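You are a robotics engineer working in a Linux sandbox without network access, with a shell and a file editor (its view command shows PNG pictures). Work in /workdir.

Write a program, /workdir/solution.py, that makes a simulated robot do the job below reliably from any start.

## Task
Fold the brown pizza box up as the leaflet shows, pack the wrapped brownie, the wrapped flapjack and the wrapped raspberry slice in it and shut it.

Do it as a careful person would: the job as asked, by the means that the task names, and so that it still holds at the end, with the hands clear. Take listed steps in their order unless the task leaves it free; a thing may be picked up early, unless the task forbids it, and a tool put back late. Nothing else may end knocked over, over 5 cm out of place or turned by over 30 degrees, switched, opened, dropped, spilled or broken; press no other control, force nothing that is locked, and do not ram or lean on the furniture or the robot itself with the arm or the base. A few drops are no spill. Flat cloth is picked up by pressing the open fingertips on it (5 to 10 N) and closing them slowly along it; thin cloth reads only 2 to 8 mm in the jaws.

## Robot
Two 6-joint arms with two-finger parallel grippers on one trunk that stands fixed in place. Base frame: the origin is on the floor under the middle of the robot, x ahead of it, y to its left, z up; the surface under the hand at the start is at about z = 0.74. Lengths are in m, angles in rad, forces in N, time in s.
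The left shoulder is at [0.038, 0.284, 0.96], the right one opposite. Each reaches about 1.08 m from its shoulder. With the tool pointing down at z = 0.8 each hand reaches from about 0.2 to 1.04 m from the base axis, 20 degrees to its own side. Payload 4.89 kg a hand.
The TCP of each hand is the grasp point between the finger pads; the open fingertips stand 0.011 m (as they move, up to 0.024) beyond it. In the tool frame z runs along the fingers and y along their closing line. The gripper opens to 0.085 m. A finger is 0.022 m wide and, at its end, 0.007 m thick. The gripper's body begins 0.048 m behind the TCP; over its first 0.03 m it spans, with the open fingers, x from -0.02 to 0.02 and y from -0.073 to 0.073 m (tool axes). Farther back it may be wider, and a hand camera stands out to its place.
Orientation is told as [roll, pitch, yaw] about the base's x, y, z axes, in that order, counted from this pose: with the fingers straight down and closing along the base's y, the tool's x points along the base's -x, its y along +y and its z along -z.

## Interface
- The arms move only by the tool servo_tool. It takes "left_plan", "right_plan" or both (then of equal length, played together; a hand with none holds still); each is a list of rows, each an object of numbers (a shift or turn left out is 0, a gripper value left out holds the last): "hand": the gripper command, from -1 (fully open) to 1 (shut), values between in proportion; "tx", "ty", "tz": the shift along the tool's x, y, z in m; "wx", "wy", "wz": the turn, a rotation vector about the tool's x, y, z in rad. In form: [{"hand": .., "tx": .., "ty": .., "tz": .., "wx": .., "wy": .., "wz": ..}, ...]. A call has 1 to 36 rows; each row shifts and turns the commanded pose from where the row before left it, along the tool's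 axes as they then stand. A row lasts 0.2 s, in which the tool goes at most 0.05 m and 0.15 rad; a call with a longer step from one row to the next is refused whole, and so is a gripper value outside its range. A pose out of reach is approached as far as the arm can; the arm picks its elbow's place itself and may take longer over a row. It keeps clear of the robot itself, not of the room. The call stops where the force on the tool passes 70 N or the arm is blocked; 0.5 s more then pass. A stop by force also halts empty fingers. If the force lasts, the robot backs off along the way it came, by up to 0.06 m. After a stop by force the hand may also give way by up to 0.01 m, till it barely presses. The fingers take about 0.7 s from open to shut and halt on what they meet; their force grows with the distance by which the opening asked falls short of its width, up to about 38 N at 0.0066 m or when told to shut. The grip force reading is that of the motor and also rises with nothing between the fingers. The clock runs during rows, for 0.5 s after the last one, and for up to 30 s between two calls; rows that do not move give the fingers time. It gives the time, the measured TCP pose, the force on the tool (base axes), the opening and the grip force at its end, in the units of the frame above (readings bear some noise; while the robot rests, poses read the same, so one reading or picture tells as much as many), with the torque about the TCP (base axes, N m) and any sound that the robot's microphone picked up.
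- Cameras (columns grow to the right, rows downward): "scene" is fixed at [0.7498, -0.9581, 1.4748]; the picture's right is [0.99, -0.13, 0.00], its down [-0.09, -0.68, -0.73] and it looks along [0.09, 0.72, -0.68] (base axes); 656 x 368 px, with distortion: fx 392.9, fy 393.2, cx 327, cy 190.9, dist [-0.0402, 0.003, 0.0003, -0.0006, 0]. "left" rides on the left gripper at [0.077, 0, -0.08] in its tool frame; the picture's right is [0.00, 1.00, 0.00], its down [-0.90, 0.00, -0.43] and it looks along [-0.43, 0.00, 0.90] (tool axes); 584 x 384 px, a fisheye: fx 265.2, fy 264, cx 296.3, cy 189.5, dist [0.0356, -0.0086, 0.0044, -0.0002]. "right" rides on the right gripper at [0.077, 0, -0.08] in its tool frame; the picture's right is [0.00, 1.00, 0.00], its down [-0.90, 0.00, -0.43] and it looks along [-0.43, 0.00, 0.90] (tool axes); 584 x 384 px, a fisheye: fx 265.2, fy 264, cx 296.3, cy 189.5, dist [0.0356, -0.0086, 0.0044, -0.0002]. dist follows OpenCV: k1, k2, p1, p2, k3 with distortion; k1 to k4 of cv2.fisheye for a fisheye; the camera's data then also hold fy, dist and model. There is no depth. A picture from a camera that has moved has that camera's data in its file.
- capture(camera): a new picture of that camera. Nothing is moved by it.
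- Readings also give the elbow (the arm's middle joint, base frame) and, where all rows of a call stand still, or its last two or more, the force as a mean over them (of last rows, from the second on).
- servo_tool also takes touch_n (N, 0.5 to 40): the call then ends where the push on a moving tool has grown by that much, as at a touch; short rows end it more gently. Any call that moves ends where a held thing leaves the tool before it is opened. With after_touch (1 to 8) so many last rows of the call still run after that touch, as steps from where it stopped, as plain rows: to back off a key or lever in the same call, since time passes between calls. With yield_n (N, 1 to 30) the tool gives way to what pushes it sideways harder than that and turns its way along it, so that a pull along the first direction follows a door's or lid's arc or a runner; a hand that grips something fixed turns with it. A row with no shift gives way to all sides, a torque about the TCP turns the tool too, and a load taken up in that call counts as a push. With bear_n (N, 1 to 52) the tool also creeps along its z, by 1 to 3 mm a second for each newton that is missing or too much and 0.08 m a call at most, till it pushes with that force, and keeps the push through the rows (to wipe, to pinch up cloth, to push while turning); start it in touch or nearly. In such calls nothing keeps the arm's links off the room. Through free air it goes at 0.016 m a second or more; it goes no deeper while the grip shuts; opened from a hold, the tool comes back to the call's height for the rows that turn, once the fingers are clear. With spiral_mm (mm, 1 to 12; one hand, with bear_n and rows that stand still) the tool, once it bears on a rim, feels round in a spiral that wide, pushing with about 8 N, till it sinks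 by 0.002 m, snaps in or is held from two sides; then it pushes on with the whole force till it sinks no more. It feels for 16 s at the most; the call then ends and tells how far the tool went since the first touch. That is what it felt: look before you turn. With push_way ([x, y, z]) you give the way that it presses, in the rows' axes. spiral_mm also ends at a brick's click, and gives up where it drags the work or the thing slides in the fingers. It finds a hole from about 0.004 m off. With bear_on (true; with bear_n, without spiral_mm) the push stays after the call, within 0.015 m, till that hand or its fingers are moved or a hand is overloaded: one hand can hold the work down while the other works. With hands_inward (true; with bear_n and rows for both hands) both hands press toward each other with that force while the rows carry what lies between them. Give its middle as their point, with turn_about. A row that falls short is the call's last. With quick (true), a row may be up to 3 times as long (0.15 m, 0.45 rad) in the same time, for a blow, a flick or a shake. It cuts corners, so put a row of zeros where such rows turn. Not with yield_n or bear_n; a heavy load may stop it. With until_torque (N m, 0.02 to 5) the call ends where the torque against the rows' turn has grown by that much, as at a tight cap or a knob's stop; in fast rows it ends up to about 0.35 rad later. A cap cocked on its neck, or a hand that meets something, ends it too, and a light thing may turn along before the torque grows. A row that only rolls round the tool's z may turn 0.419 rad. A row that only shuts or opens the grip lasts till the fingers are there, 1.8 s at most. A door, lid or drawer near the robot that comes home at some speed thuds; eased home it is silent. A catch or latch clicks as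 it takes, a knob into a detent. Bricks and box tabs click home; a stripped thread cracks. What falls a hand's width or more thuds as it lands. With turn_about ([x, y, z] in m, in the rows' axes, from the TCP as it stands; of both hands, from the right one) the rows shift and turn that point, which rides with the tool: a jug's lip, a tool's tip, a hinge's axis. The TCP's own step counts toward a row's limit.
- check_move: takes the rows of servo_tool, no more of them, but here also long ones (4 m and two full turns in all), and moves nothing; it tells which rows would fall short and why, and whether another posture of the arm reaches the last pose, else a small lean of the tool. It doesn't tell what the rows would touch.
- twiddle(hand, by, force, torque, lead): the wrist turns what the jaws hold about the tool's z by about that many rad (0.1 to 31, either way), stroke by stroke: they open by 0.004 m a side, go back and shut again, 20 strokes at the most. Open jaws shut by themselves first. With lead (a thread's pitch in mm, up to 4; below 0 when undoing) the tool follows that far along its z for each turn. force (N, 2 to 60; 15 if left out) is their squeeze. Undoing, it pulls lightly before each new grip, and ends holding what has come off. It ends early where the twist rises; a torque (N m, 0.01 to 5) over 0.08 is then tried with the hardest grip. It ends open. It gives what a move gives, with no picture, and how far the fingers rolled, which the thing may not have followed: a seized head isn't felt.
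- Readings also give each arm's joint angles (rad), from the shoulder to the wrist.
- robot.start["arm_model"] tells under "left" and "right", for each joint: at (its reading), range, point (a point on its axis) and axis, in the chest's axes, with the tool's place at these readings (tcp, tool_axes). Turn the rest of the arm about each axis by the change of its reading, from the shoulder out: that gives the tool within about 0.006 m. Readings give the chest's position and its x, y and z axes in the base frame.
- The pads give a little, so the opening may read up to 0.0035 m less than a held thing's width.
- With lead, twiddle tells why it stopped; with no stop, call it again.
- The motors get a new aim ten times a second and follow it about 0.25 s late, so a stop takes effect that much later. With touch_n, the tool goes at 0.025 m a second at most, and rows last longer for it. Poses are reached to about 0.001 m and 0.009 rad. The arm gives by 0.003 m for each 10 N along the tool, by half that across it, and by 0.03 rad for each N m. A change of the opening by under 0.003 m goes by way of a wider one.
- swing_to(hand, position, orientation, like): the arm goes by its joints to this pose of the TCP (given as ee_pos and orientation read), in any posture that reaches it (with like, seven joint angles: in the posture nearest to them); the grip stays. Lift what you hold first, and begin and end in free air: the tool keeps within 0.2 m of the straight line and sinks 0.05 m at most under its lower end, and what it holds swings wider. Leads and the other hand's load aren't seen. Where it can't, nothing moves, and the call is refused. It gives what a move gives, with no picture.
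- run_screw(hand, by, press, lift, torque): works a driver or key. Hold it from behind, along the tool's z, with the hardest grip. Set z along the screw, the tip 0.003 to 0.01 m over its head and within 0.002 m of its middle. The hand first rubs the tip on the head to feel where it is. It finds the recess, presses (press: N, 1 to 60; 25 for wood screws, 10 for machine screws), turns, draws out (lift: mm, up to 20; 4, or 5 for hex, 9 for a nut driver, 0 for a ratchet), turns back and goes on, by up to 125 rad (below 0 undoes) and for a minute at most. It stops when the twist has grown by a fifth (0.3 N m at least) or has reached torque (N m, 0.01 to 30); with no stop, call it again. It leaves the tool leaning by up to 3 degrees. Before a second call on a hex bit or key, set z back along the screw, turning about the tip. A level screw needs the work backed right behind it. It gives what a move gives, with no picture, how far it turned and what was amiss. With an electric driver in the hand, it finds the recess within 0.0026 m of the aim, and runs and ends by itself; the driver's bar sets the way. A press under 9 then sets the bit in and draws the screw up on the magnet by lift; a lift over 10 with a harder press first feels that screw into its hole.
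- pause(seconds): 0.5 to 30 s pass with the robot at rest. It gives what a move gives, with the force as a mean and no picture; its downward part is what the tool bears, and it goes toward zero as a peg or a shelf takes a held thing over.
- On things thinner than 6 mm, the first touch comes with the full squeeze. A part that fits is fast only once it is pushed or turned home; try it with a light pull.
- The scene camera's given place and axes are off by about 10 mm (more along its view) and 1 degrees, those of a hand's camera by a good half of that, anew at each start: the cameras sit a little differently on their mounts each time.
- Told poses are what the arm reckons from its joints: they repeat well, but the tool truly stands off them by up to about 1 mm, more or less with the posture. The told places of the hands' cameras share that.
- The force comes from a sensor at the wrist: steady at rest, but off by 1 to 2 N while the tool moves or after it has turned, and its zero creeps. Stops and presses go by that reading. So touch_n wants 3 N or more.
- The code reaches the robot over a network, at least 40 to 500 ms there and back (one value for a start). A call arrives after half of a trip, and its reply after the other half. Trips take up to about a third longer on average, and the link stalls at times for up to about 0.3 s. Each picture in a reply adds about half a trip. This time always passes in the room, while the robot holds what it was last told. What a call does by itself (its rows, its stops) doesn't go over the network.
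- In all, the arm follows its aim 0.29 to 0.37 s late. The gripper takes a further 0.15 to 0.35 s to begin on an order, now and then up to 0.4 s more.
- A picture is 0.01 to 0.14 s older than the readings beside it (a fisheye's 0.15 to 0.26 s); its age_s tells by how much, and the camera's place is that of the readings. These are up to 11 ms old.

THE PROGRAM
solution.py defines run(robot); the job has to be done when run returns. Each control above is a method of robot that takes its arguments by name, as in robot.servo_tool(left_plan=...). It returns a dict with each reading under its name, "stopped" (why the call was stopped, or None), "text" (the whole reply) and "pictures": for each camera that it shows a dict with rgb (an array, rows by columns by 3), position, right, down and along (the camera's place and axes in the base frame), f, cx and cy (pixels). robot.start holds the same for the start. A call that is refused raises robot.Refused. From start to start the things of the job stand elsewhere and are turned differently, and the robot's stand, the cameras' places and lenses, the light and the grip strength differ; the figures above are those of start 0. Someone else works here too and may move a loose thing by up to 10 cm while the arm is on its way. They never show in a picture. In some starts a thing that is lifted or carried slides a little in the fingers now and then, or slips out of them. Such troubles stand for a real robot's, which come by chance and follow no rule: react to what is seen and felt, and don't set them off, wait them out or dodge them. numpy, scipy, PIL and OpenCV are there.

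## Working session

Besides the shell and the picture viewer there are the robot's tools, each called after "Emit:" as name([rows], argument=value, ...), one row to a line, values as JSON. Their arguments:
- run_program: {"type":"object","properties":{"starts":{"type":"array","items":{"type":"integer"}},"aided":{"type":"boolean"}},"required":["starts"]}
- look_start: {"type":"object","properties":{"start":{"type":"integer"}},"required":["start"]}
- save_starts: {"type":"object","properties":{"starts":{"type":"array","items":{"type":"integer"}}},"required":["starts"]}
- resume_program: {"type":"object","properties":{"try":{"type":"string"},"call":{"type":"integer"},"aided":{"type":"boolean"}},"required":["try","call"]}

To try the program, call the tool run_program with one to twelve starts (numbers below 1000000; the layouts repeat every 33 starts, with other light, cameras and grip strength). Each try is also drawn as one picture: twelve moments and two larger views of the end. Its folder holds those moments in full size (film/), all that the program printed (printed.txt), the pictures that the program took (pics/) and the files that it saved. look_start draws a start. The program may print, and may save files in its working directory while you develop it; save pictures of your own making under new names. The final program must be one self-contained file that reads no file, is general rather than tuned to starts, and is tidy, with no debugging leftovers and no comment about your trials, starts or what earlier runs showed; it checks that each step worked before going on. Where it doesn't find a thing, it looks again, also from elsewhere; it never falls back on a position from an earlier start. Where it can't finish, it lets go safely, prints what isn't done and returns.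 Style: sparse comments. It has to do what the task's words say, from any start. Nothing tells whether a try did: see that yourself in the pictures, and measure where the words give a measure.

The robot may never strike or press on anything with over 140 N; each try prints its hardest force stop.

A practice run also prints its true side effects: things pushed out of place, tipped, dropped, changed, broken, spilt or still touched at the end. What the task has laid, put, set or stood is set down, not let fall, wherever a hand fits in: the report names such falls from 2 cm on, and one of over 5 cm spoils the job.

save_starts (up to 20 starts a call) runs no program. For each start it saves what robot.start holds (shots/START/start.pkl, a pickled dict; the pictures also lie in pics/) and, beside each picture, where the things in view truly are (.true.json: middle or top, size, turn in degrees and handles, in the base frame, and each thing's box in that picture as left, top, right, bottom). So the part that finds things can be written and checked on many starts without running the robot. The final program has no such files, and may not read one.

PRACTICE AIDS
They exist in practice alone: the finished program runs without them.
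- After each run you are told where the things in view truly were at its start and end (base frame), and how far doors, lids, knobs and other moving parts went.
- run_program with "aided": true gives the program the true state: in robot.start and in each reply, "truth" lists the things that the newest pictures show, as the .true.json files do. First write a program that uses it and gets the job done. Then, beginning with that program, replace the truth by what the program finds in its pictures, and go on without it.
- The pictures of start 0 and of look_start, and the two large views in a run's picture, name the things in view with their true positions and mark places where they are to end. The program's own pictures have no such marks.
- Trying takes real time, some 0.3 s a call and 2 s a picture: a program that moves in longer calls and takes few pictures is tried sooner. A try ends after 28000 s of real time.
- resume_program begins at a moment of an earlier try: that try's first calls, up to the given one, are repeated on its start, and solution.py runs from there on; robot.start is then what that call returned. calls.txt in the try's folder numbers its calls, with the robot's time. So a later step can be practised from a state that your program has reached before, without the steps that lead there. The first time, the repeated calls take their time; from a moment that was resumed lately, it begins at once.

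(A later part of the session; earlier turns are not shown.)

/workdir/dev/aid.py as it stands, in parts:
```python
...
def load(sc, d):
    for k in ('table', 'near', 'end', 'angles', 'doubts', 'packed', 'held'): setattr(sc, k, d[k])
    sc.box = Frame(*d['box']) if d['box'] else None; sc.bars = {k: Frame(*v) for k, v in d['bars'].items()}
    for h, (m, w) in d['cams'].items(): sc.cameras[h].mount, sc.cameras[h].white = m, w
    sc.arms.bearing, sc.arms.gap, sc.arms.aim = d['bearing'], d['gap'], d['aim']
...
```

Emit:
run_program(starts=[3,12,8,6], aided=true)

```text
start 3: the program ran to its end; ended at 941 s after 470 calls; force stops 0; side effects: none; picture: runs/039_start3/film.png
truly, at the start (base frame, m): brown pizza box middle [0.788, -0.129, 0.741], turned -170.0 degrees; wrapped brownie middle [0.745, 0.137, 0.751], turned -151.0 degrees; brown pizza box inside top [0.789, -0.131, 0.743], turned -170.0 degrees; wrapped flapjack middle [1.062, 0.126, 0.751], turned -90.0 degrees; wrapped raspberry slice middle [0.949, 0.093, 0.751], turned 160.0 degrees; brown pizza box right side middle [0.673, -0.149, 0.741], turned to 0.0 degrees (shut 90.0, open 0.0); brown pizza box right back ear middle [0.693, -0.269, 0.741], turned to 0.0 degrees (shut 90.0, open 0.0); brown pizza box right front ear middle [0.652, -0.028, 0.741], turned to -0.0 degrees (shut 90.0, open 0.0); brown pizza box back wall middle [0.809, -0.25, 0.741], turned to -0.0 degrees (shut 90.0, open 0.0); brown pizza box right lid wing middle [0.723, -0.386, 0.741], turned to 0.0 degrees (shut 90.0, open 0.0); brown pizza box front wall middle [0.768, -0.009, 0.741], turned to -0.0 degrees (shut 90.0, open 0.0); brown pizza box lid middle [0.828, -0.365, 0.741], turned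 to 0.0 degrees (shut 90.0, open 0.0); brown pizza box wall top middle [0.763, 0.02, 0.741], turned to -0.0 degrees (shut 90.0, open 0.0); brown pizza box inner wall middle [0.758, 0.048, 0.741], turned to 0.0 degrees (shut 90.0, open 0.0); brown pizza box left side middle [0.904, -0.11, 0.741], turned to 0.0 degrees (shut 90.0, open 0.0); brown pizza box left back ear middle [0.924, -0.23, 0.741], turned to 0.0 degrees (shut 90.0, open 0.0)
truly, at the end (base frame, m): brown pizza box middle [0.743, -0.004, 0.741], turned -178.0 degrees; brown pizza box wall top middle [0.741, 0.09, 0.793], turned to 86.4 degrees (shut 90.0, open 0.0); brown pizza box back wall middle [0.746, -0.101, 0.767], turned to 88.3 degrees (shut 90.0, open 0.0); brown pizza box front wall middle [0.74, 0.093, 0.767], turned to 89.4 degrees (shut 90.0, open 0.0); brown pizza box lid flap middle [0.741, 0.082, 0.773], turned to 88.5 degrees (shut 90.0, open 0.0); brown pizza box inner wall middle [0.741, 0.086, 0.768], turned to 92.7 degrees (shut 90.0, open 0.0)
truly, parts that move: brown pizza box right side turns from 90 (shut) to 0 (open) degrees: 0 at the start, -0.1 to 143.5 on the way, 89.2 at the end; brown pizza box right back ear turns from 90 (shut) to 0 (open) degrees: 0 at the start, -20.5 to 156.1 on the way, 90.3 at the end; brown pizza box right front ear turns from 90 (shut) to 0 (open) degrees: -0 at the start, -20.5 to 153.9 on the way, 89.6 at the end; brown pizza box back wall turns from 90 (shut) to 0 (open) degrees: -0 at the start, -0.9 to 90.5 on the way, 88.3 at the end; brown pizza box right lid wing turns from 90 (shut) to 0 (open) degrees: 0 at the start, 0 to 157.5 on the way, 90.5 at the end; brown pizza box front wall turns from 90 (shut) to 0 (open) degrees: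 -0 at the start, -0.1 to 90.6 on the way, 89.4 at the end; brown pizza box lid turns from 90 (shut) to 0 (open) degrees: 0 at the start, -2.3 to 91.3 on the way, 91.3 at the end; brown pizza box wall top turns from 90 (shut) to 0 (open) degrees: -0 at the start, -0 to 88 on the way, 86.4 at the end
The box is folded, packed and shut.

start 12: the program ran to its end; ended at 928 s after 454 calls; force stops 0; side effects: none; picture: runs/039_start12/film.png
truly, at the start (base frame, m): brown pizza box middle [0.768, -0.138, 0.741], turned -169.0 degrees; wrapped brownie middle [0.732, 0.164, 0.751], turned 65.0 degrees; brown pizza box inside top [0.768, -0.14, 0.743], turned -169.0 degrees; wrapped flapjack middle [0.879, 0.103, 0.751], turned 99.0 degrees; wrapped raspberry slice middle [1.03, 0.038, 0.751], turned -81.0 degrees; brown pizza box right lid wing middle [0.707, -0.396, 0.741], turned to 0.0 degrees (shut 90.0, open 0.0); brown pizza box right back ear middle [0.676, -0.279, 0.741], turned to 0.0 degrees (shut 90.0, open 0.0); brown pizza box lid middle [0.812, -0.373, 0.741], turned to 0.0 degrees (shut 90.0, open 0.0); brown pizza box back wall middle [0.791, -0.258, 0.741], turned to -0.0 degrees (shut 90.0, open 0.0); brown pizza box lid flap middle [0.833, -0.484, 0.741], turned to 0.0 degrees (shut 90.0, open 0.0); brown pizza box inner wall middle [0.735, 0.038, 0.741], turned to 0.0 degrees (shut 90.0, open 0.0); brown pizza box right side middle [0.653, -0.16, 0.741], turned to 0.0 degrees (shut 90.0, open 0.0); brown pizza box wall top middle [0.74, 0.011, 0.741], turned to -0.0 degrees (shut 90.0, open 0.0); brown pizza box left lid wing middle [0.918, -0.357, 0.741], turned to 0.0 degrees (shut 90.0, open 0.0); brown pizza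 box right front ear middle [0.631, -0.039, 0.741], turned to -0.0 degrees (shut 90.0, open 0.0); brown pizza box front wall middle [0.746, -0.018, 0.741], turned to -0.0 degrees (shut 90.0, open 0.0)
truly, at the end (base frame, m): brown pizza box middle [0.746, -0.076, 0.741], turned 179.0 degrees; wrapped brownie middle [0.676, 0.31, 0.751], turned -90.0 degrees; brown pizza box inside top [0.746, -0.077, 0.743], turned 179.0 degrees; wrapped flapjack middle [0.757, 0.311, 0.751], turned 90.0 degrees; wrapped raspberry slice middle [1.03, 0.038, 0.751], turned -81.0 degrees; brown pizza box right lid wing middle [0.636, -0.317, 0.742], turned to 0.0 degrees (shut 90.0, open 0.0); brown pizza box right back ear middle [0.68, -0.168, 0.769], turned to 90.2 degrees (shut 90.0, open 0.0); brown pizza box lid middle [0.743, -0.315, 0.742], turned to -0.4 degrees (shut 90.0, open 0.0); brown pizza box lid flap middle [0.742, -0.427, 0.742], turned to 0.0 degrees (shut 90.0, open 0.0); brown pizza box back wall middle [0.744, -0.198, 0.742], turned to 0.3 degrees (shut 90.0, open 0.0); brown pizza box right side middle [0.652, -0.075, 0.767], turned to 85.6 degrees (shut 90.0, open 0.0); brown pizza box left back ear middle [0.81, -0.17, 0.77], turned to 89.9 degrees (shut 90.0, open 0.0); brown pizza box inner wall middle [0.747, 0.051, 0.81], turned to 54.3 degrees (shut 90.0, open 0.0)
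truly, parts that move: brown pizza box right lid wing turns from 90 (shut) to 0 (open) degrees: 0 at the start, 0 to 0 on the way, 0 at the end; brown pizza box right back ear turns from 90 (shut) to 0 (open) degrees: 0 at the start, -19.4 to 154.6 on the way, 90.2 at the end; brown pizza box lid turns from 90 (shut) to 0 (open) degrees: 0 at the start, -0.4 to 0 on the way, -0.4 at the end; brown pizza box back wall turns from 90 (shut) to 0 (open) degrees: -0 at the start, -0 to 0.4 on the way, 0.3 at the end; brown pizza box lid flap turns from 90 (shut) to 0 (open) degrees: 0 at the start, 0 to 0 on the way, 0 at the end; brown pizza box inner wall turns from 90 (shut) to 0 (open) degrees: 0 at the start, 0 to 97.2 on the way, 54.3 at the end; brown pizza box right side turns from 90 (shut) to 0 (open) degrees: 0 at the start, -0.1 to 143.1 on the way, 85.6 at the end; brown pizza box wall top turns from 90 (shut) to 0 (open) degrees: -0 at the start, -0.6 to 13.6 on the way, 2.3 at the end
Could not fold the front wall up yet: the box has moved.
Could not fold the front wall up yet: the box has moved.
Could not fold the front wall up yet: the box is not in sight.
Could not fold the front wall up yet: the box is not in sight.
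Could not fold the front wall up yet: the box is not in sight.
Not done: fold the front wall up, lock the inner wall, fold the wings up, fold the flap up, pack the brownie, pack the flapjack, pack the raspberry slice, raise the lid, bend the lid over, shut the lid.

start 8: the program ran to its end; ended at 149 s after 81 calls; force stops 0; side effects: none; picture: runs/039_start8/film.png
truly, at the start (base frame, m): brown pizza box middle [0.788, -0.231, 0.741], turned 5.0 degrees; wrapped brownie middle [0.686, 0.27, 0.751], turned -85.0 degrees; brown pizza box inside top [0.788, -0.229, 0.743], turned 5.0 degrees; wrapped flapjack middle [0.935, 0.048, 0.751], turned 71.0 degrees; wrapped raspberry slice middle [0.903, 0.209, 0.751], turned 96.0 degrees; brown pizza box left side middle [0.672, -0.241, 0.741], turned to 0.0 degrees (shut 90.0, open 0.0); brown pizza box left back ear middle [0.661, -0.12, 0.741], turned to 0.0 degrees (shut 90.0, open 0.0); brown pizza box left front ear middle [0.683, -0.363, 0.741], turned to -0.0 degrees (shut 90.0, open 0.0); brown pizza box back wall middle [0.777, -0.109, 0.741], turned to -0.0 degrees (shut 90.0, open 0.0); brown pizza box front wall middle [0.8, -0.352, 0.741], turned to -0.0 degrees (shut 90.0, open 0.0); brown pizza box wall top middle [0.802, -0.381, 0.741], turned to -0.0 degrees (shut 90.0, open 0.0); brown pizza box left lid wing middle [0.659, 0.001, 0.741], turned to 0.0 degrees (shut 90.0, open 0.0); brown pizza box inner wall middle [0.805, -0.409, 0.741], turned to 0.0 degrees (shut 90.0, open 0.0); brown pizza box lid flap middle [0.756, 0.12, 0.741], turned to 0.0 degrees (shut 90.0, open 0.0); brown pizza box right side middle [0.905, -0.22, 0.741], turned to 0.0 degrees (shut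 90.0, open 0.0); brown pizza box lid middle [0.766, 0.008, 0.741], turned to 0.0 degrees (shut 90.0, open 0.0)
truly, at the end (base frame, m): brown pizza box middle [0.788, -0.231, 0.741], turned 5.0 degrees; wrapped brownie middle [0.686, 0.27, 0.751], turned -85.0 degrees; brown pizza box inside top [0.788, -0.229, 0.743], turned 5.0 degrees; wrapped flapjack middle [0.935, 0.048, 0.751], turned 71.0 degrees; wrapped raspberry slice middle [0.903, 0.209, 0.751], turned 96.0 degrees; brown pizza box left front ear middle [0.683, -0.363, 0.741], turned to -0.0 degrees (shut 90.0, open 0.0); brown pizza box left side middle [0.672, -0.241, 0.741], turned to 0.0 degrees (shut 90.0, open 0.0); brown pizza box left back ear middle [0.661, -0.12, 0.741], turned to 0.0 degrees (shut 90.0, open 0.0); brown pizza box front wall middle [0.8, -0.352, 0.741], turned to -0.0 degrees (shut 90.0, open 0.0); brown pizza box wall top middle [0.802, -0.381, 0.741], turned to -0.0 degrees (shut 90.0, open 0.0); brown pizza box inner wall middle [0.805, -0.409, 0.741], turned to 0.0 degrees (shut 90.0, open 0.0); brown pizza box lid flap middle [0.756, 0.12, 0.741], turned to 0.0 degrees (shut 90.0, open 0.0)
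truly, parts that move: brown pizza box left side turns from 90 (shut) to 0 (open) degrees: 0 at the start, 0 to 0 on the way, 0 at the end; brown pizza box left back ear turns from 90 (shut) to 0 (open) degrees: 0 at the start, 0 to 0 on the way, 0 at the end; brown pizza box left front ear turns from 90 (shut) to 0 (open) degrees: -0 at the start, -0 to -0 on the way, -0 at the end; brown pizza box back wall turns from 90 (shut) to 0 (open) degrees: -0 at the start, -0 to -0 on the way, -0 at the end; brown pizza box front wall turns from 90 (shut) to 0 (open) degrees: -0 at the start, -0 to -0 on the way, -0 at the end; brown pizza box wall top turns from 90 (shut) to 0 (open) degrees: -0 at the start, -0 to -0 on the way, -0 at the end; brown pizza box left lid wing turns from 90 (shut) to 0 (open) degrees: 0 at the start, 0 to 0 on the way, 0 at the end; brown pizza box inner wall turns from 90 (shut) to 0 (open) degrees: 0 at the start, 0 to 0 on the way, 0 at the end
Could not find the blank yet: the right hand did not get to [ 0.8 -0.2  0.8].
Could not find the blank yet: the right hand did not get to [ 0.8 -0.2  0.8].
Could not find the blank yet: the right hand did not get to [ 0.8 -0.2  0.8].
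Could not find the blank yet: the right hand did not get to [ 0.8 -0.2  0.8].
Could not find the blank yet: the right hand did not get to [ 0.8 -0.2  0.8].
Not done: find the blank, find the bars, fold the sides up, turn the ears in, fold the front wall up, lock the inner wall, fold the wings up, fold the flap up, pack the brownie, pack the flapjack, pack the raspberry slice, raise the lid, bend the lid over, shut the lid.

start 6: the program ran to its end; ended at 605 s after 338 calls; force stops 0; side effects: none; picture: runs/039_start6/film.png
truly, at the start (base frame, m): brown pizza box middle [0.825, -0.28, 0.741], turned 171.0 degrees; wrapped brownie middle [0.784, -0.042, 0.751], turned 179.0 degrees; brown pizza box inside top [0.824, -0.282, 0.743], turned 171.0 degrees; wrapped flapjack middle [0.844, 0.071, 0.751], turned 33.0 degrees; wrapped raspberry slice middle [0.963, 0.148, 0.751], turned -115.0 degrees; brown pizza box right side middle [0.709, -0.261, 0.741], turned to 0.0 degrees (shut 90.0, open 0.0); brown pizza box right back ear middle [0.69, -0.381, 0.741], turned to 0.0 degrees (shut 90.0, open 0.0); brown pizza box right front ear middle [0.729, -0.14, 0.741], turned to -0.0 degrees (shut 90.0, open 0.0); brown pizza box right lid wing middle [0.68, -0.502, 0.741], turned to 0.0 degrees (shut 90.0, open 0.0); brown pizza box back wall middle [0.805, -0.401, 0.741], turned to -0.0 degrees (shut 90.0, open 0.0); brown pizza box front wall middle [0.845, -0.159, 0.741], turned to -0.0 degrees (shut 90.0, open 0.0); brown pizza box wall top middle [0.849, -0.131, 0.741], turned to -0.0 degrees (shut 90.0, open 0.0); brown pizza box inner wall middle [0.854, -0.103, 0.741], turned to 0.0 degrees (shut 90.0, open 0.0); brown pizza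 box lid middle [0.786, -0.516, 0.741], turned to 0.0 degrees (shut 90.0, open 0.0)
truly, at the end (base frame, m): brown pizza box middle [0.781, -0.075, 0.741], turned -179.0 degrees; wrapped brownie middle [0.806, 0.261, 0.751], turned 90.0 degrees; brown pizza box inside top [0.781, -0.076, 0.743], turned -179.0 degrees; wrapped flapjack middle [0.727, 0.263, 0.751], turned -90.0 degrees; wrapped raspberry slice middle [0.963, 0.148, 0.751], turned -115.0 degrees; brown pizza box left front ear middle [0.877, 0.049, 0.766], turned to -3.9 degrees (shut 90.0, open 0.0); brown pizza box right back ear middle [0.715, -0.167, 0.771], turned to 93.1 degrees (shut 90.0, open 0.0); brown pizza box left back ear middle [0.85, -0.166, 0.771], turned to 91.6 degrees (shut 90.0, open 0.0); brown pizza box right side middle [0.686, -0.076, 0.767], turned to 81.0 degrees (shut 90.0, open 0.0); brown pizza box left side middle [0.877, -0.073, 0.767], turned to 81.1 degrees (shut 90.0, open 0.0); brown pizza box back wall middle [0.783, -0.197, 0.742], turned to 0.1 degrees (shut 90.0, open 0.0); brown pizza box wall top middle [0.779, 0.076, 0.742], turned to -0.0 degrees (shut 90.0, open 0.0); brown pizza box front wall middle [0.78, 0.048, 0.742], turned to 0.1 degrees (shut 90.0, open 0.0); brown pizza box inner wall middle [0.779, 0.105, 0.742], turned to -0.0 degrees (shut 90.0, open 0.0); brown pizza box right front ear middle [0.714, 0.017, 0.771], turned to 91.4 degrees (shut 90.0, open 0.0); brown pizza box lid middle [0.785, -0.314, 0.742], turned to -0.2 degrees (shut 90.0, open 0.0)
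truly, parts that move: brown pizza box right side turns from 90 (shut) to 0 (open) degrees: 0 at the start, 0 to 141.8 on the way, 81 at the end; brown pizza box right back ear turns from 90 (shut) to 0 (open) degrees: 0 at the start, -14.9 to 156.2 on the way, 93.1 at the end; brown pizza box right front ear turns from 90 (shut) to 0 (open) degrees: -0 at the start, -15 to 155.2 on the way, 91.4 at the end; brown pizza box right lid wing turns from 90 (shut) to 0 (open) degrees: 0 at the start, 0 to 0 on the way, 0 at the end; brown pizza box back wall turns from 90 (shut) to 0 (open) degrees: -0 at the start, -0 to 0.3 on the way, 0.1 at the end; brown pizza box front wall turns from 90 (shut) to 0 (open) degrees: -0 at the start, -0 to 0.3 on the way, 0.1 at the end; brown pizza box wall top turns from 90 (shut) to 0 (open) degrees: -0 at the start, -0 to -0 on the way, -0 at the end; brown pizza box inner wall turns from 90 (shut) to 0 (open) degrees: 0 at the start, 0 to 0 on the way, -0 at the end
Could not turn the ears in yet: the ear stands at only -21 degrees.
Could not turn the ears in yet: the left hand did not get to [0.9 0.1 0.8].
Could not turn the ears in yet: the left hand did not get to [0.7 0.2 1. ].
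Could not turn the ears in yet: the left hand did not get to [0.9 0.1 0.8].
Could not turn the ears in yet: the left hand did not get to [0.7 0.2 1. ].
Could not turn the ears in yet: the left hand did not get to [0.9 0.1 0.8].
Not done: turn the ears in, fold the front wall up, lock the inner wall, fold the wings up, fold the flap up, pack the brownie, pack the flapjack, pack the raspberry slice, raise the lid, bend the lid over, shut the lid.
The hands are not back: the left hand did not get to [0.5 0.4 1. ].
```

```bash
cd /workdir; tail -30 runs/039_start8/log.txt | cut -c1-220; echo; grep -n -A70 "== step 7" runs/039_start6/log.txt | cut -c1-220
```

```text
#56 102s feel_table.travel.settle R(2.5,-18.8,110.7) F(0,-3,-0) w0
#57 103s survey.feel_table.travel R(2.5,-17.6,110.5) F(0,-2,-1) w0 right hand out of reach, approached as far as the arm can: row 2 (row 2: jo
#58 105s feel_table.travel.settle R(2.5,-17.7,110.5) F(0,-3,-1) w0
#59 106s survey.feel_table.travel R(1.6,-17.2,109.6) F(0,-4,-1) w0 right hand out of reach, approached as far as the arm can: row 2 (row 2: jo
#60 107s feel_table.travel.settle R(1.7,-17.3,109.6) F(0,-3,-1) w0
!! Could not find the blank yet: the right hand did not get to [ 0.8 -0.2  0.8].
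#61 108s let_go.settle L(48.2,-416.8,278.8) F(1,1,-0) w85
#62 110s let_go.rise.shift R(2.0,-16.9,175.6) F(1,-3,-1) w0
#63 111s let_go.settle R(2.0,-17.2,176.0) F(0,-3,-1) w0
#64 117s overlook.go.travel R(90.6,41.4,278.5) F(-1,1,0) w85
#66 118s survey.overlook.look p066_r
#67 120s overlook.go.travel L(47.7,-417.7,278.9) F(0,0,0) w85
#69 121s survey.overlook.look p069_l
   fit n2 (787.2,-231.2)-174.7 q0.99 s4.32 err [-0.8 -0.2] 0.3
#70 129s survey.feel_table.travel R(2.1,-16.8,108.7) F(1,-3,-0) w0 right hand out of reach, approached as far as the arm can: row 25 (row 25: 
#71 130s feel_table.travel.settle R(2.1,-16.8,108.9) F(1,-3,-1) w0
#72 131s survey.feel_table.travel R(1.5,-15.5,108.9) F(1,-3,-1) w0 right hand out of reach, approached as far as the arm can: row 2 (row 2: jo
#73 133s feel_table.travel.settle R(1.5,-15.6,108.9) F(1,-3,-2) w0
#74 134s survey.feel_table.travel R(1.3,-15.7,108.2) F(-0,-2,-1) w0 right hand out of reach, approached as far as the arm can: row 2 (row 2: jo
#75 135s feel_table.travel.settle R(1.2,-15.7,108.1) F(0,-2,-2) w0
!! Could not find the blank yet: the right hand did not get to [ 0.8 -0.2  0.8].
   table 0.74 0.5780000000000001 0.4500000000000002 [array([ 1.1, -0.3, -4.1, -0.1,  0.4,  0. ]), array([-1.1,  1. , -3.2,  0.3, -0.5, -0.1])]
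!! Not done: find the blank, find the bars, fold the sides up, turn the ears in, fold the front wall up, lock the inner wall, fold the wings up, fold the flap up, pack the brownie, pack the flapjack, pack the raspberry s
#76 136s let_go.settle L(47.8,-417.8,278.9) F(-0,1,-0) w85
#77 138s let_go.rise.shift R(1.3,-15.5,175.9) F(1,-3,-1) w0
#78 139s let_go.settle R(1.2,-15.5,176.0) F(-0,-3,-1) w0
#79 142s go.travel L(230.7,-614.9,268.4) F(-0,1,0) w85
#80 143s go.travel L(231.9,-615.3,268.4) F(-1,1,0) w85
#81 148s go.travel R(298.3,101.5,268.7) F(-1,1,-0) w85
END {'box': '(788,-231,741)-175/t0', 'brow': '(686,270,751)-85/t0', 'flap': '(935,48,751)71/t0', 'rasp': '(903,209,751)96/t0', 'LS': '0', 'LBE': '0', 'LFE': '0', 'BW': '0', 'FW': '0', 'WT': '0', 'LW': '0', 'IW': '0', 'FL

237:== step 7 turn the ears in (1, 1) call 227 real 452
238-#228 453s ear.travel L(118.5,132.9,75.5) F(1,-0,-0) w0 box=(780,-74,741)1/t0 left hand out of reach, approached as far as the arm can: row 14 (row 14: j
239-#229 454s ear.travel.settle L(118.3,132.8,75.4) F(1,-0,0) w0
240-#230 455s ear.travel L(118.0,132.4,73.9) F(1,-0,-0) w0 left hand out of reach, approached as far as the arm can: row 2 (row 2: joi
241-#231 456s ear.travel.settle L(118.4,132.9,74.2) F(1,-0,-0) w0
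242-#232 457s ear.travel L(118.3,132.8,72.9) F(0,-0,0) w0 left hand out of reach, approached as far as the arm can: row 2 (row 2: joi
243-#233 458s ear.travel.settle L(118.3,132.9,73.0) F(0,-1,0) w0
244-!! Could not turn the ears in yet: the left hand did not get to [0.9 0.1 0.8].
245-#234 459s let_go.rise.shift L(117.4,133.5,94.9) F(1,-0,-0) w0 left hand out of reach, approached as far as the arm can: row 1 (row 1: joi
246-#235 460s let_go.settle L(117.4,133.6,95.3) F(0,-0,-1) w0
247-#236 462s let_go.rise.shift R(-2.0,-48.5,167.7) F(0,0,-0) w85 box=(780,-75,741)1/t0
248-#237 463s let_go.rise.settle R(-1.8,-48.4,167.8) F(-0,0,-0) w85
249-#238 465s let_go.settle R(-1.8,-48.4,167.8) F(-0,0,0) w85
250-#239 468s overlook.go.travel R(-80.1,-205.9,278.7) F(2,1,2) w85
251-#241 470s find_box.overlook.look p241_r
252-#242 471s overlook.go.travel L(117.4,133.8,110.6) F(1,-0,-0) w0 left hand out of reach, approached as far as the arm can: row 1 (row 1: joi
253-#243 472s go.travel.settle L(117.3,133.8,110.7) F(0,-0,-0) w0
254-#244 473s overlook.go.travel L(115.9,134.8,121.9) F(1,-1,-0) w0 left hand out of reach, approached as far as the arm can: row 1 (row 1: joi
255-#245 474s go.travel.settle L(115.9,134.7,122.1) F(0,-0,-0) w0
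256-#246 476s overlook.go.travel L(114.6,135.1,133.9) F(0,-0,-0) w0 left hand out of reach, approached as far as the arm can: row 1 (row 1: joi
257-#247 477s go.travel.settle L(114.5,135.1,133.8) F(0,-0,-0) w0
258-!! Could not turn the ears in yet: the left hand did not get to [0.7 0.2 1. ].
259-#248 478s let_go.rise.shift L(113.7,135.7,144.2) F(1,0,-1) w0 left hand out of reach, approached as far as the arm can: row 1 (row 1: joi
260-#249 480s let_go.settle L(112.2,135.3,145.1) F(0,-0,-0) w0
261-#250 481s let_go.settle R(-80.0,-205.9,278.6) F(2,1,2) w85
262-#251 483s overlook.go.travel R(-80.0,-206.0,278.6) F(2,1,3) w85
263-#253 484s find_box.overlook.look p253_r
264-#254 486s overlook.go.travel L(-73.7,254.4,265.3) F(0,-0,0) w0
265-#255 487s overlook.go.travel L(-72.7,253.7,266.2) F(-0,-0,-0) w0
266-#257 488s find_box.overlook.look p257_l
267-   fit n2 (777.7,-73.9)0.6 q0.88 s0.15 err [-2.3  1.1] -0.4
268-#258 490s overlook.go.travel L(-71.2,254.2,266.3) F(-0,-0,-0) w0
269-#260 491s find_bars.overlook.look p260_l
270-   bar flap [726.2 263.6] 90 err [-0.8  0.6] -0.3
271-   bar brow [803.  260.7] 90 err [-3.  -0.3] 0.1
272-#261 495s overlook.go.travel L(113.7,170.5,238.2) F(-0,0,0) w0
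273-#262 496s overlook.go.travel L(113.5,169.6,238.6) F(-0,0,1) w0
274-#264 497s find_bars.overlook.look p264_l
275-   bar rasp [960.7 149.7] 65 err [-2.3  1.7] -0.1
276-#265 501s ear.watch.travel L(0.6,164.4,177.1) F(1,-1,1) w0
277-#266 502s ear.watch.travel L(0.6,164.4,177.3) F(1,-1,1) w0
278-#267 506s ear.hold.travel R(-0.3,-47.9,69.0) F(-0,0,1) w85
279-#269 507s hold.check.look p269_l
280-#270 507s hold.check.look p270_r
281-   fit n2 (778.6,-73.7)0.4 q0.88 s0.16 err [-1.4  1.3] -0.6
282-#271 509s ear.hold R(-0.4,-47.1,69.1) F(-0,-0,0) w85
283-#272 512s ear.hold.lower R(-0.2,-47.2,7.3) F(0,0,0) w85
284-#273 514s ear.hold.bear R(0.1,-46.9,5.0) F(-10,-1,45) w86
285-#274 518s ear.travel L(118.0,133.6,75.1) F(0,-0,0) w0 left hand out of reach, approached as far as the arm can: row 13 (row 13: j
286-#275 519s ear.travel.settle L(118.0,133.5,75.2) F(0,-1,0) w0
287-#276 521s ear.travel L(119.3,133.0,74.0) F(0,-0,-0) w0 left hand out of reach, approached as far as the arm can: row 2 (row 2: joi
288-#277 522s ear.travel.settle L(119.0,133.0,74.3) F(0,-1,-0) w0 box=(780,-74,741)1/t0
289-#278 523s ear.travel L(119.0,133.2,74.2) F(1,-0,0) w0 left hand out of reach, approached as far as the arm can: row 2 (row 2: joi
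290-#279 524s ear.travel.settle L(119.0,133.2,73.7) F(0,-1,-0) w0
291-!! Could not turn the ears in yet: the left hand did not get to [0.9 0.1 0.8].
292-#280 525s let_go.rise.shift L(116.9,134.0,95.7) F(0,-0,-0) w0 left hand out of reach, approached as far as the arm can: row 1 (row 1: joi
293-#281 526s let_go.settle L(116.8,134.1,95.8) F(1,-0,-0) w0
294-#282 528s let_go.rise.shift R(-0.6,-48.2,167.4) F(0,-0,-0) w85 box=(780,-75,741)1/t0
295-#283 529s let_go.rise.settle R(-0.6,-48.2,167.5) F(-0,-0,-0) w85
296-#284 530s let_go.settle R(-0.6,-48.2,167.4) F(0,-0,-0) w85
297-#285 534s overlook.go.travel R(-79.5,-205.7,277.6) F(2,2,1) w85
298-#286 535s overlook.go.travel R(-79.6,-205.6,279.7) F(2,1,1) w85
299-#288 536s find_box.overlook.look p288_r
300-#289 538s overlook.go.travel L(117.0,134.5,111.2) F(0,-1,-1) w0 left hand out of reach, approached as far as the arm can: row 1 (row 1: joi
301-#290 539s go.travel.settle L(116.9,134.5,111.0) F(0,-1,-0) w0
302-#291 540s overlook.go.travel L(115.7,135.4,122.3) F(0,-1,-0) w0 left hand out of reach, approached as far as the arm can: row 1 (row 1: joi
303-#292 541s go.travel.settle L(115.7,135.3,122.3) F(0,-1,-0) w0
304-#293 542s overlook.go.travel L(114.3,135.5,134.2) F(0,-1,-0) w0 left hand out of reach, approached as far as the arm can: row 1 (row 1: joi
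305-#294 544s go.travel.settle L(114.3,135.5,134.1) F(0,-1,-0) w0
306-!! Could not turn the ears in yet: the left hand did not get to [0.7 0.2 1. ].
307-#295 545s let_go.rise.shift L(113.6,135.7,143.6) F(1,-1,-0) w0 left hand out of reach, approached as far as the arm can: row 1 (row 1: joi
```

```bash
cd /workdir && grep -n -A75 "== step 8" runs/039_start12/log.txt | cut -c1-220
```

```text
212:== step 8 fold the front wall up () call 201 real 430
213-#202 450s front.nudge_side.travel L(127.2,61.1,38.6) F(1,-1,0) w0
214-#203 451s front.nudge_side.travel L(127.1,59.5,37.2) F(1,-1,0) w0
215-#204 454s front.nudge_side L(115.9,59.8,37.8) F(1,-1,0) w0 LS=84
216-#205 455s nudge_side.rise.shift L(116.6,59.5,72.5) F(0,-1,-1) w0
217-#206 457s front.nudge_side.travel L(-126.7,58.8,37.0) F(1,-1,-0) w0 box=(743,-76,741)2/t0
218-#207 458s front.nudge_side.travel L(-126.0,60.6,38.0) F(1,-1,-0) w0
219-#208 461s front.nudge_side L(-115.9,61.0,38.6) F(1,-0,-0) w0 RS=86
220-#209 462s nudge_side.rise.shift L(-116.3,60.8,72.7) F(1,-1,0) w0
221-#210 464s front.pry.travel L(0.1,169.0,73.8) F(-0,0,0) w85
222-#211 466s front.pry.travel L(0.3,168.3,73.5) F(-0,1,0) w85
223-#213 467s pry.check.look p213_l
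224-#214 467s pry.check.look p214_r
225-   fit n2 (742.2,-74.5)2.2 q0.80 s0.17 err [-0.8  1.5] 0.2
226-#215 472s front.pry.lower L(0.2,167.6,6.3) F(1,-0,0) w85
227-#216 474s front.pry L(1.4,158.9,2.0) F(-0,9,2) w86
228-#217 475s front.pry L(1.5,158.4,1.6) F(-0,17,3) w86
229-#218 478s front.pry L(1.8,138.6,41.2) F(-0,11,9) w86 box=(743,-77,741)2/t0 IW=39 WT=14
230-#219 484s front L(1.2,38.1,67.0) F(0,2,2) w85 IW=80 WT=10 LBE=90 FW=75
231-#220 487s front.wait IW=79 FW=76
232-#221 488s front L(0.3,105.3,107.6) F(0,-0,-0) w85 IW=43 WT=2 FW=40
233-#222 492s confirm.watch.travel L(0.4,199.3,189.7) F(-0,4,3) w85
234-#223 493s confirm.watch.travel L(0.2,200.0,189.3) F(0,4,4) w85
235-#225 495s confirm.check.look p225_l
236-   fit n1 (743.8,-74.8)1.6 q0.62 s2.14 err [0.8 2.2] -0.4
237-   fit n1 (741.9,-36.4)1.8 q0.57 s1.44 err [-1.1 40.6] -0.2
238-!! Could not fold the front wall up yet: the box has moved.
239-#226 497s let_go.settle L(-2.2,161.9,189.3) F(0,4,4) w85
240-#227 499s let_go.rise.shift R(-4.0,-86.7,168.5) F(0,0,-0) w85
241-#228 500s let_go.rise.settle R(-4.1,-86.6,168.5) F(0,-0,-1) w85
242-#229 502s let_go.settle R(-4.1,-86.6,168.6) F(0,-0,-0) w85
243-#230 506s overlook.go.travel R(-48.6,-242.3,278.2) F(7,2,-1) w85
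244-#232 507s find_box.overlook.look p232_r
245-#233 512s overlook.go.travel L(-31.8,217.9,279.1) F(0,0,-1) w85
246-#234 513s overlook.go.travel L(-34.1,217.1,279.7) F(-0,0,-0) w85
247-#236 515s find_box.overlook.look p236_l
248-   fit n2 (738.6,-31.7)2.2 q0.47 s1.13 err [-4.4 45.3] 0.2
249-#237 517s overlook.go.travel L(-29.6,212.4,279.7) F(-0,0,-1) w85
250-#238 518s overlook.go.travel L(-29.0,213.3,278.6) F(-1,-0,-0) w85
251-#240 520s find_bars.overlook.look p240_l
252-   bar flap [752.7 311.4] 91 err [-4.3  0.4] 0.6
253-   bar brow [672.9 310.2] 91 err [-3.1  0.2] 0.8
254-#241 524s overlook.go.travel L(149.7,124.2,248.3) F(0,-0,-1) w85
255-#242 525s overlook.go.travel L(150.2,125.1,249.9) F(0,0,-1) w85
256-#244 526s find_bars.overlook.look p244_l
257-   bar rasp [1023.7   37.9] 99 err [-6.3 -0.1] 0.0
258-#245 530s arrange.go.travel L(-28.6,213.2,280.4) F(-0,-0,-1) w85
259-#246 531s arrange.go.travel L(-28.8,213.1,279.0) F(0,0,-1) w85
260-#247 535s arrange.slide.travel R(-0.7,-29.7,69.8) F(1,1,1) w85
261-#249 536s slide.check.look p249_r
262-#250 536s slide.check.look p250_l
263-   fit n2 (739.2,-30.4)1.4 q0.51 s1.27 err [-3.8 46.6] -0.6
264-#251 541s arrange.slide.lower R(-0.2,-29.7,2.2) F(-2,-1,8) w86
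265-#252 544s arrange.slide.bear R(-6.4,-77.0,-0.5) F(-0,8,18) w88 box=(741,-117,741)1/t0 FW=37 RBE=90 IW=42
266-#253 546s slide.rise.shift R(-7.1,-80.6,19.3) F(1,-0,-0) w85 box=(740,-117,741)1/t0 stop 3 (right hand): the held thing left the tool;  one
267-#254 547s slide.rise.shift R(-7.9,-80.4,97.8) F(1,0,-1) w85
268-#255 548s slide.rise.settle R(-8.1,-80.0,98.1) F(1,0,-1) w85
269-#256 552s overlook.go.travel R(-34.1,-205.1,278.4) F(6,2,-1) w85
270-#258 554s find_box.overlook.look p258_r
271-#259 556s overlook.go.travel L(-33.6,255.1,279.2) F(0,0,-1) w85
272-#261 557s find_box.overlook.look p261_l
273-   fit n2 (736.5,-70.0)1.3 q0.48 s0.92 err [-3.5 47. ] 0.3
274-#262 562s front.watch.travel L(-0.8,164.9,189.5) F(-0,4,4) w85
275-#263 563s front.watch.travel L(-0.0,164.8,190.6) F(-1,4,4) w85
276-#264 567s front.hold.travel R(-0.2,-48.0,68.8) F(-0,-1,-1) w85
277-#266 568s hold.check.look p266_l
278-#267 568s hold.check.look p267_r
279-   fit n2 (739.6,-74.2)0.6 q0.40 s0.88 err [-0.4 42.8] -0.4
280-   fit n2 (740.2,-119.2)1.3 q0.63 s0.59 err [ 0.2 -2.2] 0.3
281-!! Could not fold the front wall up yet: the box has moved.
282-#268 572s let_go.settle L(-2.7,214.0,190.8) F(-0,4,4) w85
283-#269 573s let_go.rise.shift R(-2.6,1.0,189.2) F(-1,-1,-1) w85
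284-#270 575s let_go.settle R(-2.6,1.0,189.4) F(-0,-1,-2) w85
285-#271 578s overlook.go.travel R(-43.3,-160.0,278.3) F(6,1,-2) w85
286-#273 580s find_box.overlook.look p273_r
287-#274 584s overlook.go.travel L(-31.1,300.3,278.8) F(0,-0,-1) w85
```

```bash
cd /workdir && ls runs/039_start6 | grep -v '^p[0-9]' | head -40; grep -n "reach" runs/039_start6/calls.txt | head -5; sed -n 225,232p runs/039_start6/calls.txt | cut -c1-400; sed -n 120,236p runs/039_start6/log.txt | grep -E "^==|^!!|^   |reach|stop|E=" | cut -c1-200; cat runs/039_start6/printed.txt | head
```

```text
calls.txt
film
film.png
log.txt
pics
printed.txt
solution.py
step00.pkl
step01.pkl
step02.pkl
step03.pkl
step04.pkl
step05.pkl
step06.pkl
step07.pkl
225 447.2 s servo_tool
226 448.3 s pause
227 448.4 s capture
228 452.7 s servo_tool
229 453.8 s servo_tool
230 455.0 s servo_tool
231 456.1 s servo_tool
232 457.3 s servo_tool
#121 207s side.bend R(-10.9,-24.8,30.9) F(-5,1,9) w86 RS=140 RBE=-10 RFE=-10
#122 219s side.bend.wait RS=142 RBE=-15 RFE=-15
#123 222s side.bend R(-59.0,-25.3,42.7) F(1,0,0) w85 RS=84 RBE=-1 RFE=-1
   fit n1 (775.4,-71.8)0.6 q0.79 s0.33 err [-0.6  1.2] -0.4
   angle ('side', -1) 84.0 true 84.4
== step 3 fold the sides up (1,) call 127 real 218
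   fit n2 (775.3,-71.6)0.7 q0.83 s0.16 err [-0.7  1.4] -0.3
   fit n2 (774.8,-71.4)0.7 q0.82 s0.44 err [-1.2  1.6] -0.3
#146 257s side.bend R(15.9,-26.5,31.5) F(5,-1,8) w86 LS=140 LFE=-9 LBE=-9
#147 270s side.bend.wait box=(776,-74,741)0/t0 LS=142 LFE=-16 LBE=-16
#148 272s side.bend R(61.8,-25.7,43.6) F(-0,0,-0) w85 box=(776,-74,741)1/t0 LS=84 LBE=-4 LFE=-4
   fit n1 (776.8,-72.8)0.1 q0.69 s0.92 err [0.8 1.2] -0.9
   angle ('side', 1) 87.0 true 84.4
== step 4 turn the ears in (-1, -1) call 153 real 277
#156 291s ear R(-64.5,-62.9,8.8) F(1,-1,0) w0 box=(777,-74,741)1/t0 RBE=156 RS=81
#158 301s ear R(-59.5,-115.9,8.4) F(1,-1,0) w0 RBE=92
   fit n1 (775.8,-72.5)0.5 q0.74 s0.38 err [-1.2  1.5] -0.5
   angle ('ear', -1, -1) -21.0 true 92.1
!! Could not turn the ears in yet: the ear stands at only -21 degrees.
   fit n2 (775.4,-73.0)0.5 q0.87 s0.15 err [-1.6  1. ] -0.5
   bar flap [726.6 263.5] 89 err [-0.4  0.5] -0.6
   bar brow [803.2 260.7] 90 err [-2.8 -0.3] 0.1
   bar rasp [958.5 149.4] 65 err [-4.5  1.4] -0.2
   fit n2 (776.4,-72.0)0.4 q0.73 s0.28 err [-0.6  2. ] -0.6
#189 358s ear R(-63.5,-63.8,9.6) F(1,-1,0) w0 box=(778,-74,741)1/t0 RBE=156
#191 368s ear R(-58.4,-116.0,9.6) F(1,-0,0) w0 RBE=93
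   fit n1 (776.5,-72.7)0.5 q0.74 s0.37 err [-1.5  1.3] -0.5
   angle ('ear', -1, -1) 90.0 true 93.2
== step 5 turn the ears in (1, -1) call 195 real 373
#199 386s ear R(65.4,-62.7,10.4) F(-0,-0,1) w0 LBE=156 LS=81
#201 396s ear R(59.5,-115.9,9.9) F(1,0,1) w0 LBE=92
   fit n1 (777.9,-73.1)0.3 q0.75 s0.50 err [-0.1  0.9] 0.3
   angle ('ear', 1, -1) 90.0 true 91.7
== step 6 turn the ears in (-1, 1) call 206 real 403
   fit n2 (777.4,-73.6)0.3 q0.77 s0.16 err [-0.6  0.4] -0.7
#220 432s ear L(-64.2,62.6,10.0) F(1,-0,-0) w0 RFE=155
#222 441s ear L(-58.5,115.3,9.0) F(-0,0,-0) w0 RFE=91
   fit n1 (778.6,-73.6)0.5 q0.76 s0.20 err [-0.4  0.4] -0.5
   angle ('ear', -1, 1) 90.0 true 91.4
Could not turn the ears in yet: the ear stands at only -21 degrees.
Could not turn the ears in yet: the left hand did not get to [0.9 0.1 0.8].
Could not turn the ears in yet: the left hand did not get to [0.7 0.2 1. ].
Could not turn the ears in yet: the left hand did not get to [0.9 0.1 0.8].
Could not turn the ears in yet: the left hand did not get to [0.7 0.2 1. ].
Could not turn the ears in yet: the left hand did not get to [0.9 0.1 0.8].
Not done: turn the ears in, fold the front wall up, lock the inner wall, fold the wings up, fold the flap up, pack the brownie, pack the flapjack, pack the raspberry slice, raise the lid, bend the lid over, shut the lid.
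The hands are not back: the left hand did not get to [0.5 0.4 1. ].
```

```bash
cd /workdir && python3 - <<'E'
import pickle,numpy as np
s=pickle.load(open('shots/0/start.pkl','rb'))
import json
print(json.dumps(s['arm_model'],indent=0,default=str).replace('\n',''))
E
cat tmp/ld.py; ls tmp | head -80
```

```text
{"left": {"at": [0.16319,0.01204,0.0,1.76558,1.77762,1.57115,0.16301],"range": [[-2.96706,2.96706],[-1.65806,1.95477],[0.0,0.0],[0.03491,2.86234],[-1.15192,4.76475],[-2.96706,2.96706],[-3.05433,3.05433]],"point": [[0.06,0.42,0.0],[0.0376,0.2838,0.0],[0.0376,0.2838,0.0],[0.0639,0.4123,0.425],[0.4425,0.3499,0.3445],[0.4218,0.2246,0.3445],[0.5205,0.2084,0.2445]],"axis": [[0.0,0.0,-1.0],[0.1625,0.9867,0.0],[0.0,0.0,0.0],[0.1625,0.9867,0.0],[-0.1625,-0.9867,0.0],[0.9867,-0.1625,0.0002],[-0.0002,-0.0003,1.0]],"slides": [false,false,false,false,false,false,false],"tcp": [0.5205,0.2084,0.1025],"tool_axes": [[-1.0,0.0002,-0.0002],[0.0002,1.0,0.0003],[0.0002,0.0003,-1.0]]},"right": {"at": [-0.02496,0.28135,0.0,1.54601,1.82876,1.57184,-0.02478],"range": [[-2.96706,2.96706],[-1.65806,1.95477],[0.0,0.0],[0.03491,2.86234],[-1.15192,4.76475],[-2.96706,2.96706],[-3.05433,3.05433]],"point": [[0.06,-0.42,0.0],[0.0635,-0.282,0.0],[0.0635,-0.282,0.0],[0.1781,-0.416,0.4083],[0.5572,-0.4254,0.3088],[0.5604,-0.2985,0.3088],[0.6605,-0.3011,0.2089]],"axis": [[0.0,0.0,1.0],[0.025,0.9997,0.0],[0.0,0.0,0.0],[0.025,0.9997,0.0],[-0.025,-0.9997,0.0],[-0.9997,0.025,-0.0013],[0.0013,-0.001,-1.0]],"slides": [false,false,false,false,false,false,false],"tcp": [0.6606,-0.3012,0.0669],"tool_axes": [[-1.0,0.0003,-0.0013],[0.0003,1.0,-0.001],[0.0013,-0.001,-1.0]]}}
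import sys,glob,pickle,time
for f in ('core','model','sight'): exec(open(f'/workdir/dev/{f}.py').read())
np.set_printoptions(precision=2,suppress=True,linewidth=200)
def ld(path):
    p,T,d=pickle.load(open(path+'.pkl','rb')); p['rgb']=cv2.imread(path+'.png')[...,::-1]
    c=Camera(); c.mount,c.white=d['cams']['left' if path[-1]=='l' else 'right']
    return View(p,c,d['table']),T,d
L.py
a.py
ba.py
bt.py
bv.py
cal.py
ed.py
g.py
ld.py
log.txt
m.png
o.py
ov0.png
ov12.png
ov24.png
stat.py
```

```bash
cd /workdir && cat mont.py | head -30; ls runs/039_start6/p1[5-9]*png runs/039_start12/p2[1-9]*png | tr '\n' ' '; python3 - <<'E'
import cv2,numpy as np
fs=['039_start12/p225_l','039_start12/p232_r','039_start12/p236_l','039_start12/p267_r']
import glob
fs+= [f[5:-4] for f in sorted(glob.glob('runs/039_start6/p16[0-5]_r.png'))][:1]+[f[5:-4] for f in sorted(glob.glob('runs/039_start6/p19[0-5]_r.png'))][:1]
im=[cv2.imread(f'runs/{f}.png') for f in fs]
print(fs)
cv2.imwrite('tmp/m.png',np.vstack([np.hstack(im[i:i+2]) for i in range(0,6,2)]))
E
```

```text
import sys,cv2,numpy as np
# mont.py out cols scale files...
out,cols,sc=sys.argv[1],int(sys.argv[2]),float(sys.argv[3])
ims=[]
for f in sys.argv[4:]:
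    i=cv2.imread(f)
    i=cv2.resize(i,None,fx=sc,fy=sc,interpolation=cv2.INTER_CUBIC if sc>1 else cv2.INTER_AREA)
    cv2.putText(i,f.split('/')[-1][:-4],(5,18),0,0.55,(0,255,255),1); ims.append(i)
H=max(i.shape[0] for i in ims);W=max(i.shape[1] for i in ims)
ims=[np.pad(i,((0,H-i.shape[0]),(0,W-i.shape[1]),(0,0))) for i in ims]
while len(ims)%cols: ims.append(ims[0]*0)
cv2.imwrite(out,np.vstack([np.hstack(ims[i:i+cols]) for i in range(0,len(ims),cols)]))
runs/039_start12/p213_l.png runs/039_start12/p214_r.png runs/039_start12/p225_l.png runs/039_start12/p232_r.png runs/039_start12/p236_l.png runs/039_start12/p240_l.png runs/039_start12/p244_l.png runs/039_start12/p249_r.png runs/039_start12/p250_l.png runs/039_start12/p258_r.png runs/039_start12/p261_l.png runs/039_start12/p266_l.png runs/039_start12/p267_r.png runs/039_start12/p273_r.png runs/039_start12/p277_l.png runs/039_start12/p281_l.png runs/039_start12/p285_l.png runs/039_start12/p290_r.png runs/039_start12/p291_l.png runs/039_start6/p153_r.png runs/039_start6/p163_r.png runs/039_start6/p171_r.png runs/039_start6/p174_l.png runs/039_start6/p177_l.png runs/039_start6/p182_l.png runs/039_start6/p183_r.png runs/039_start6/p195_r.png ['039_start12/p225_l', '039_start12/p232_r', '039_start12/p236_l', '039_start12/p267_r', '039_start6/p163_r', '039_start6/p195_r']
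```

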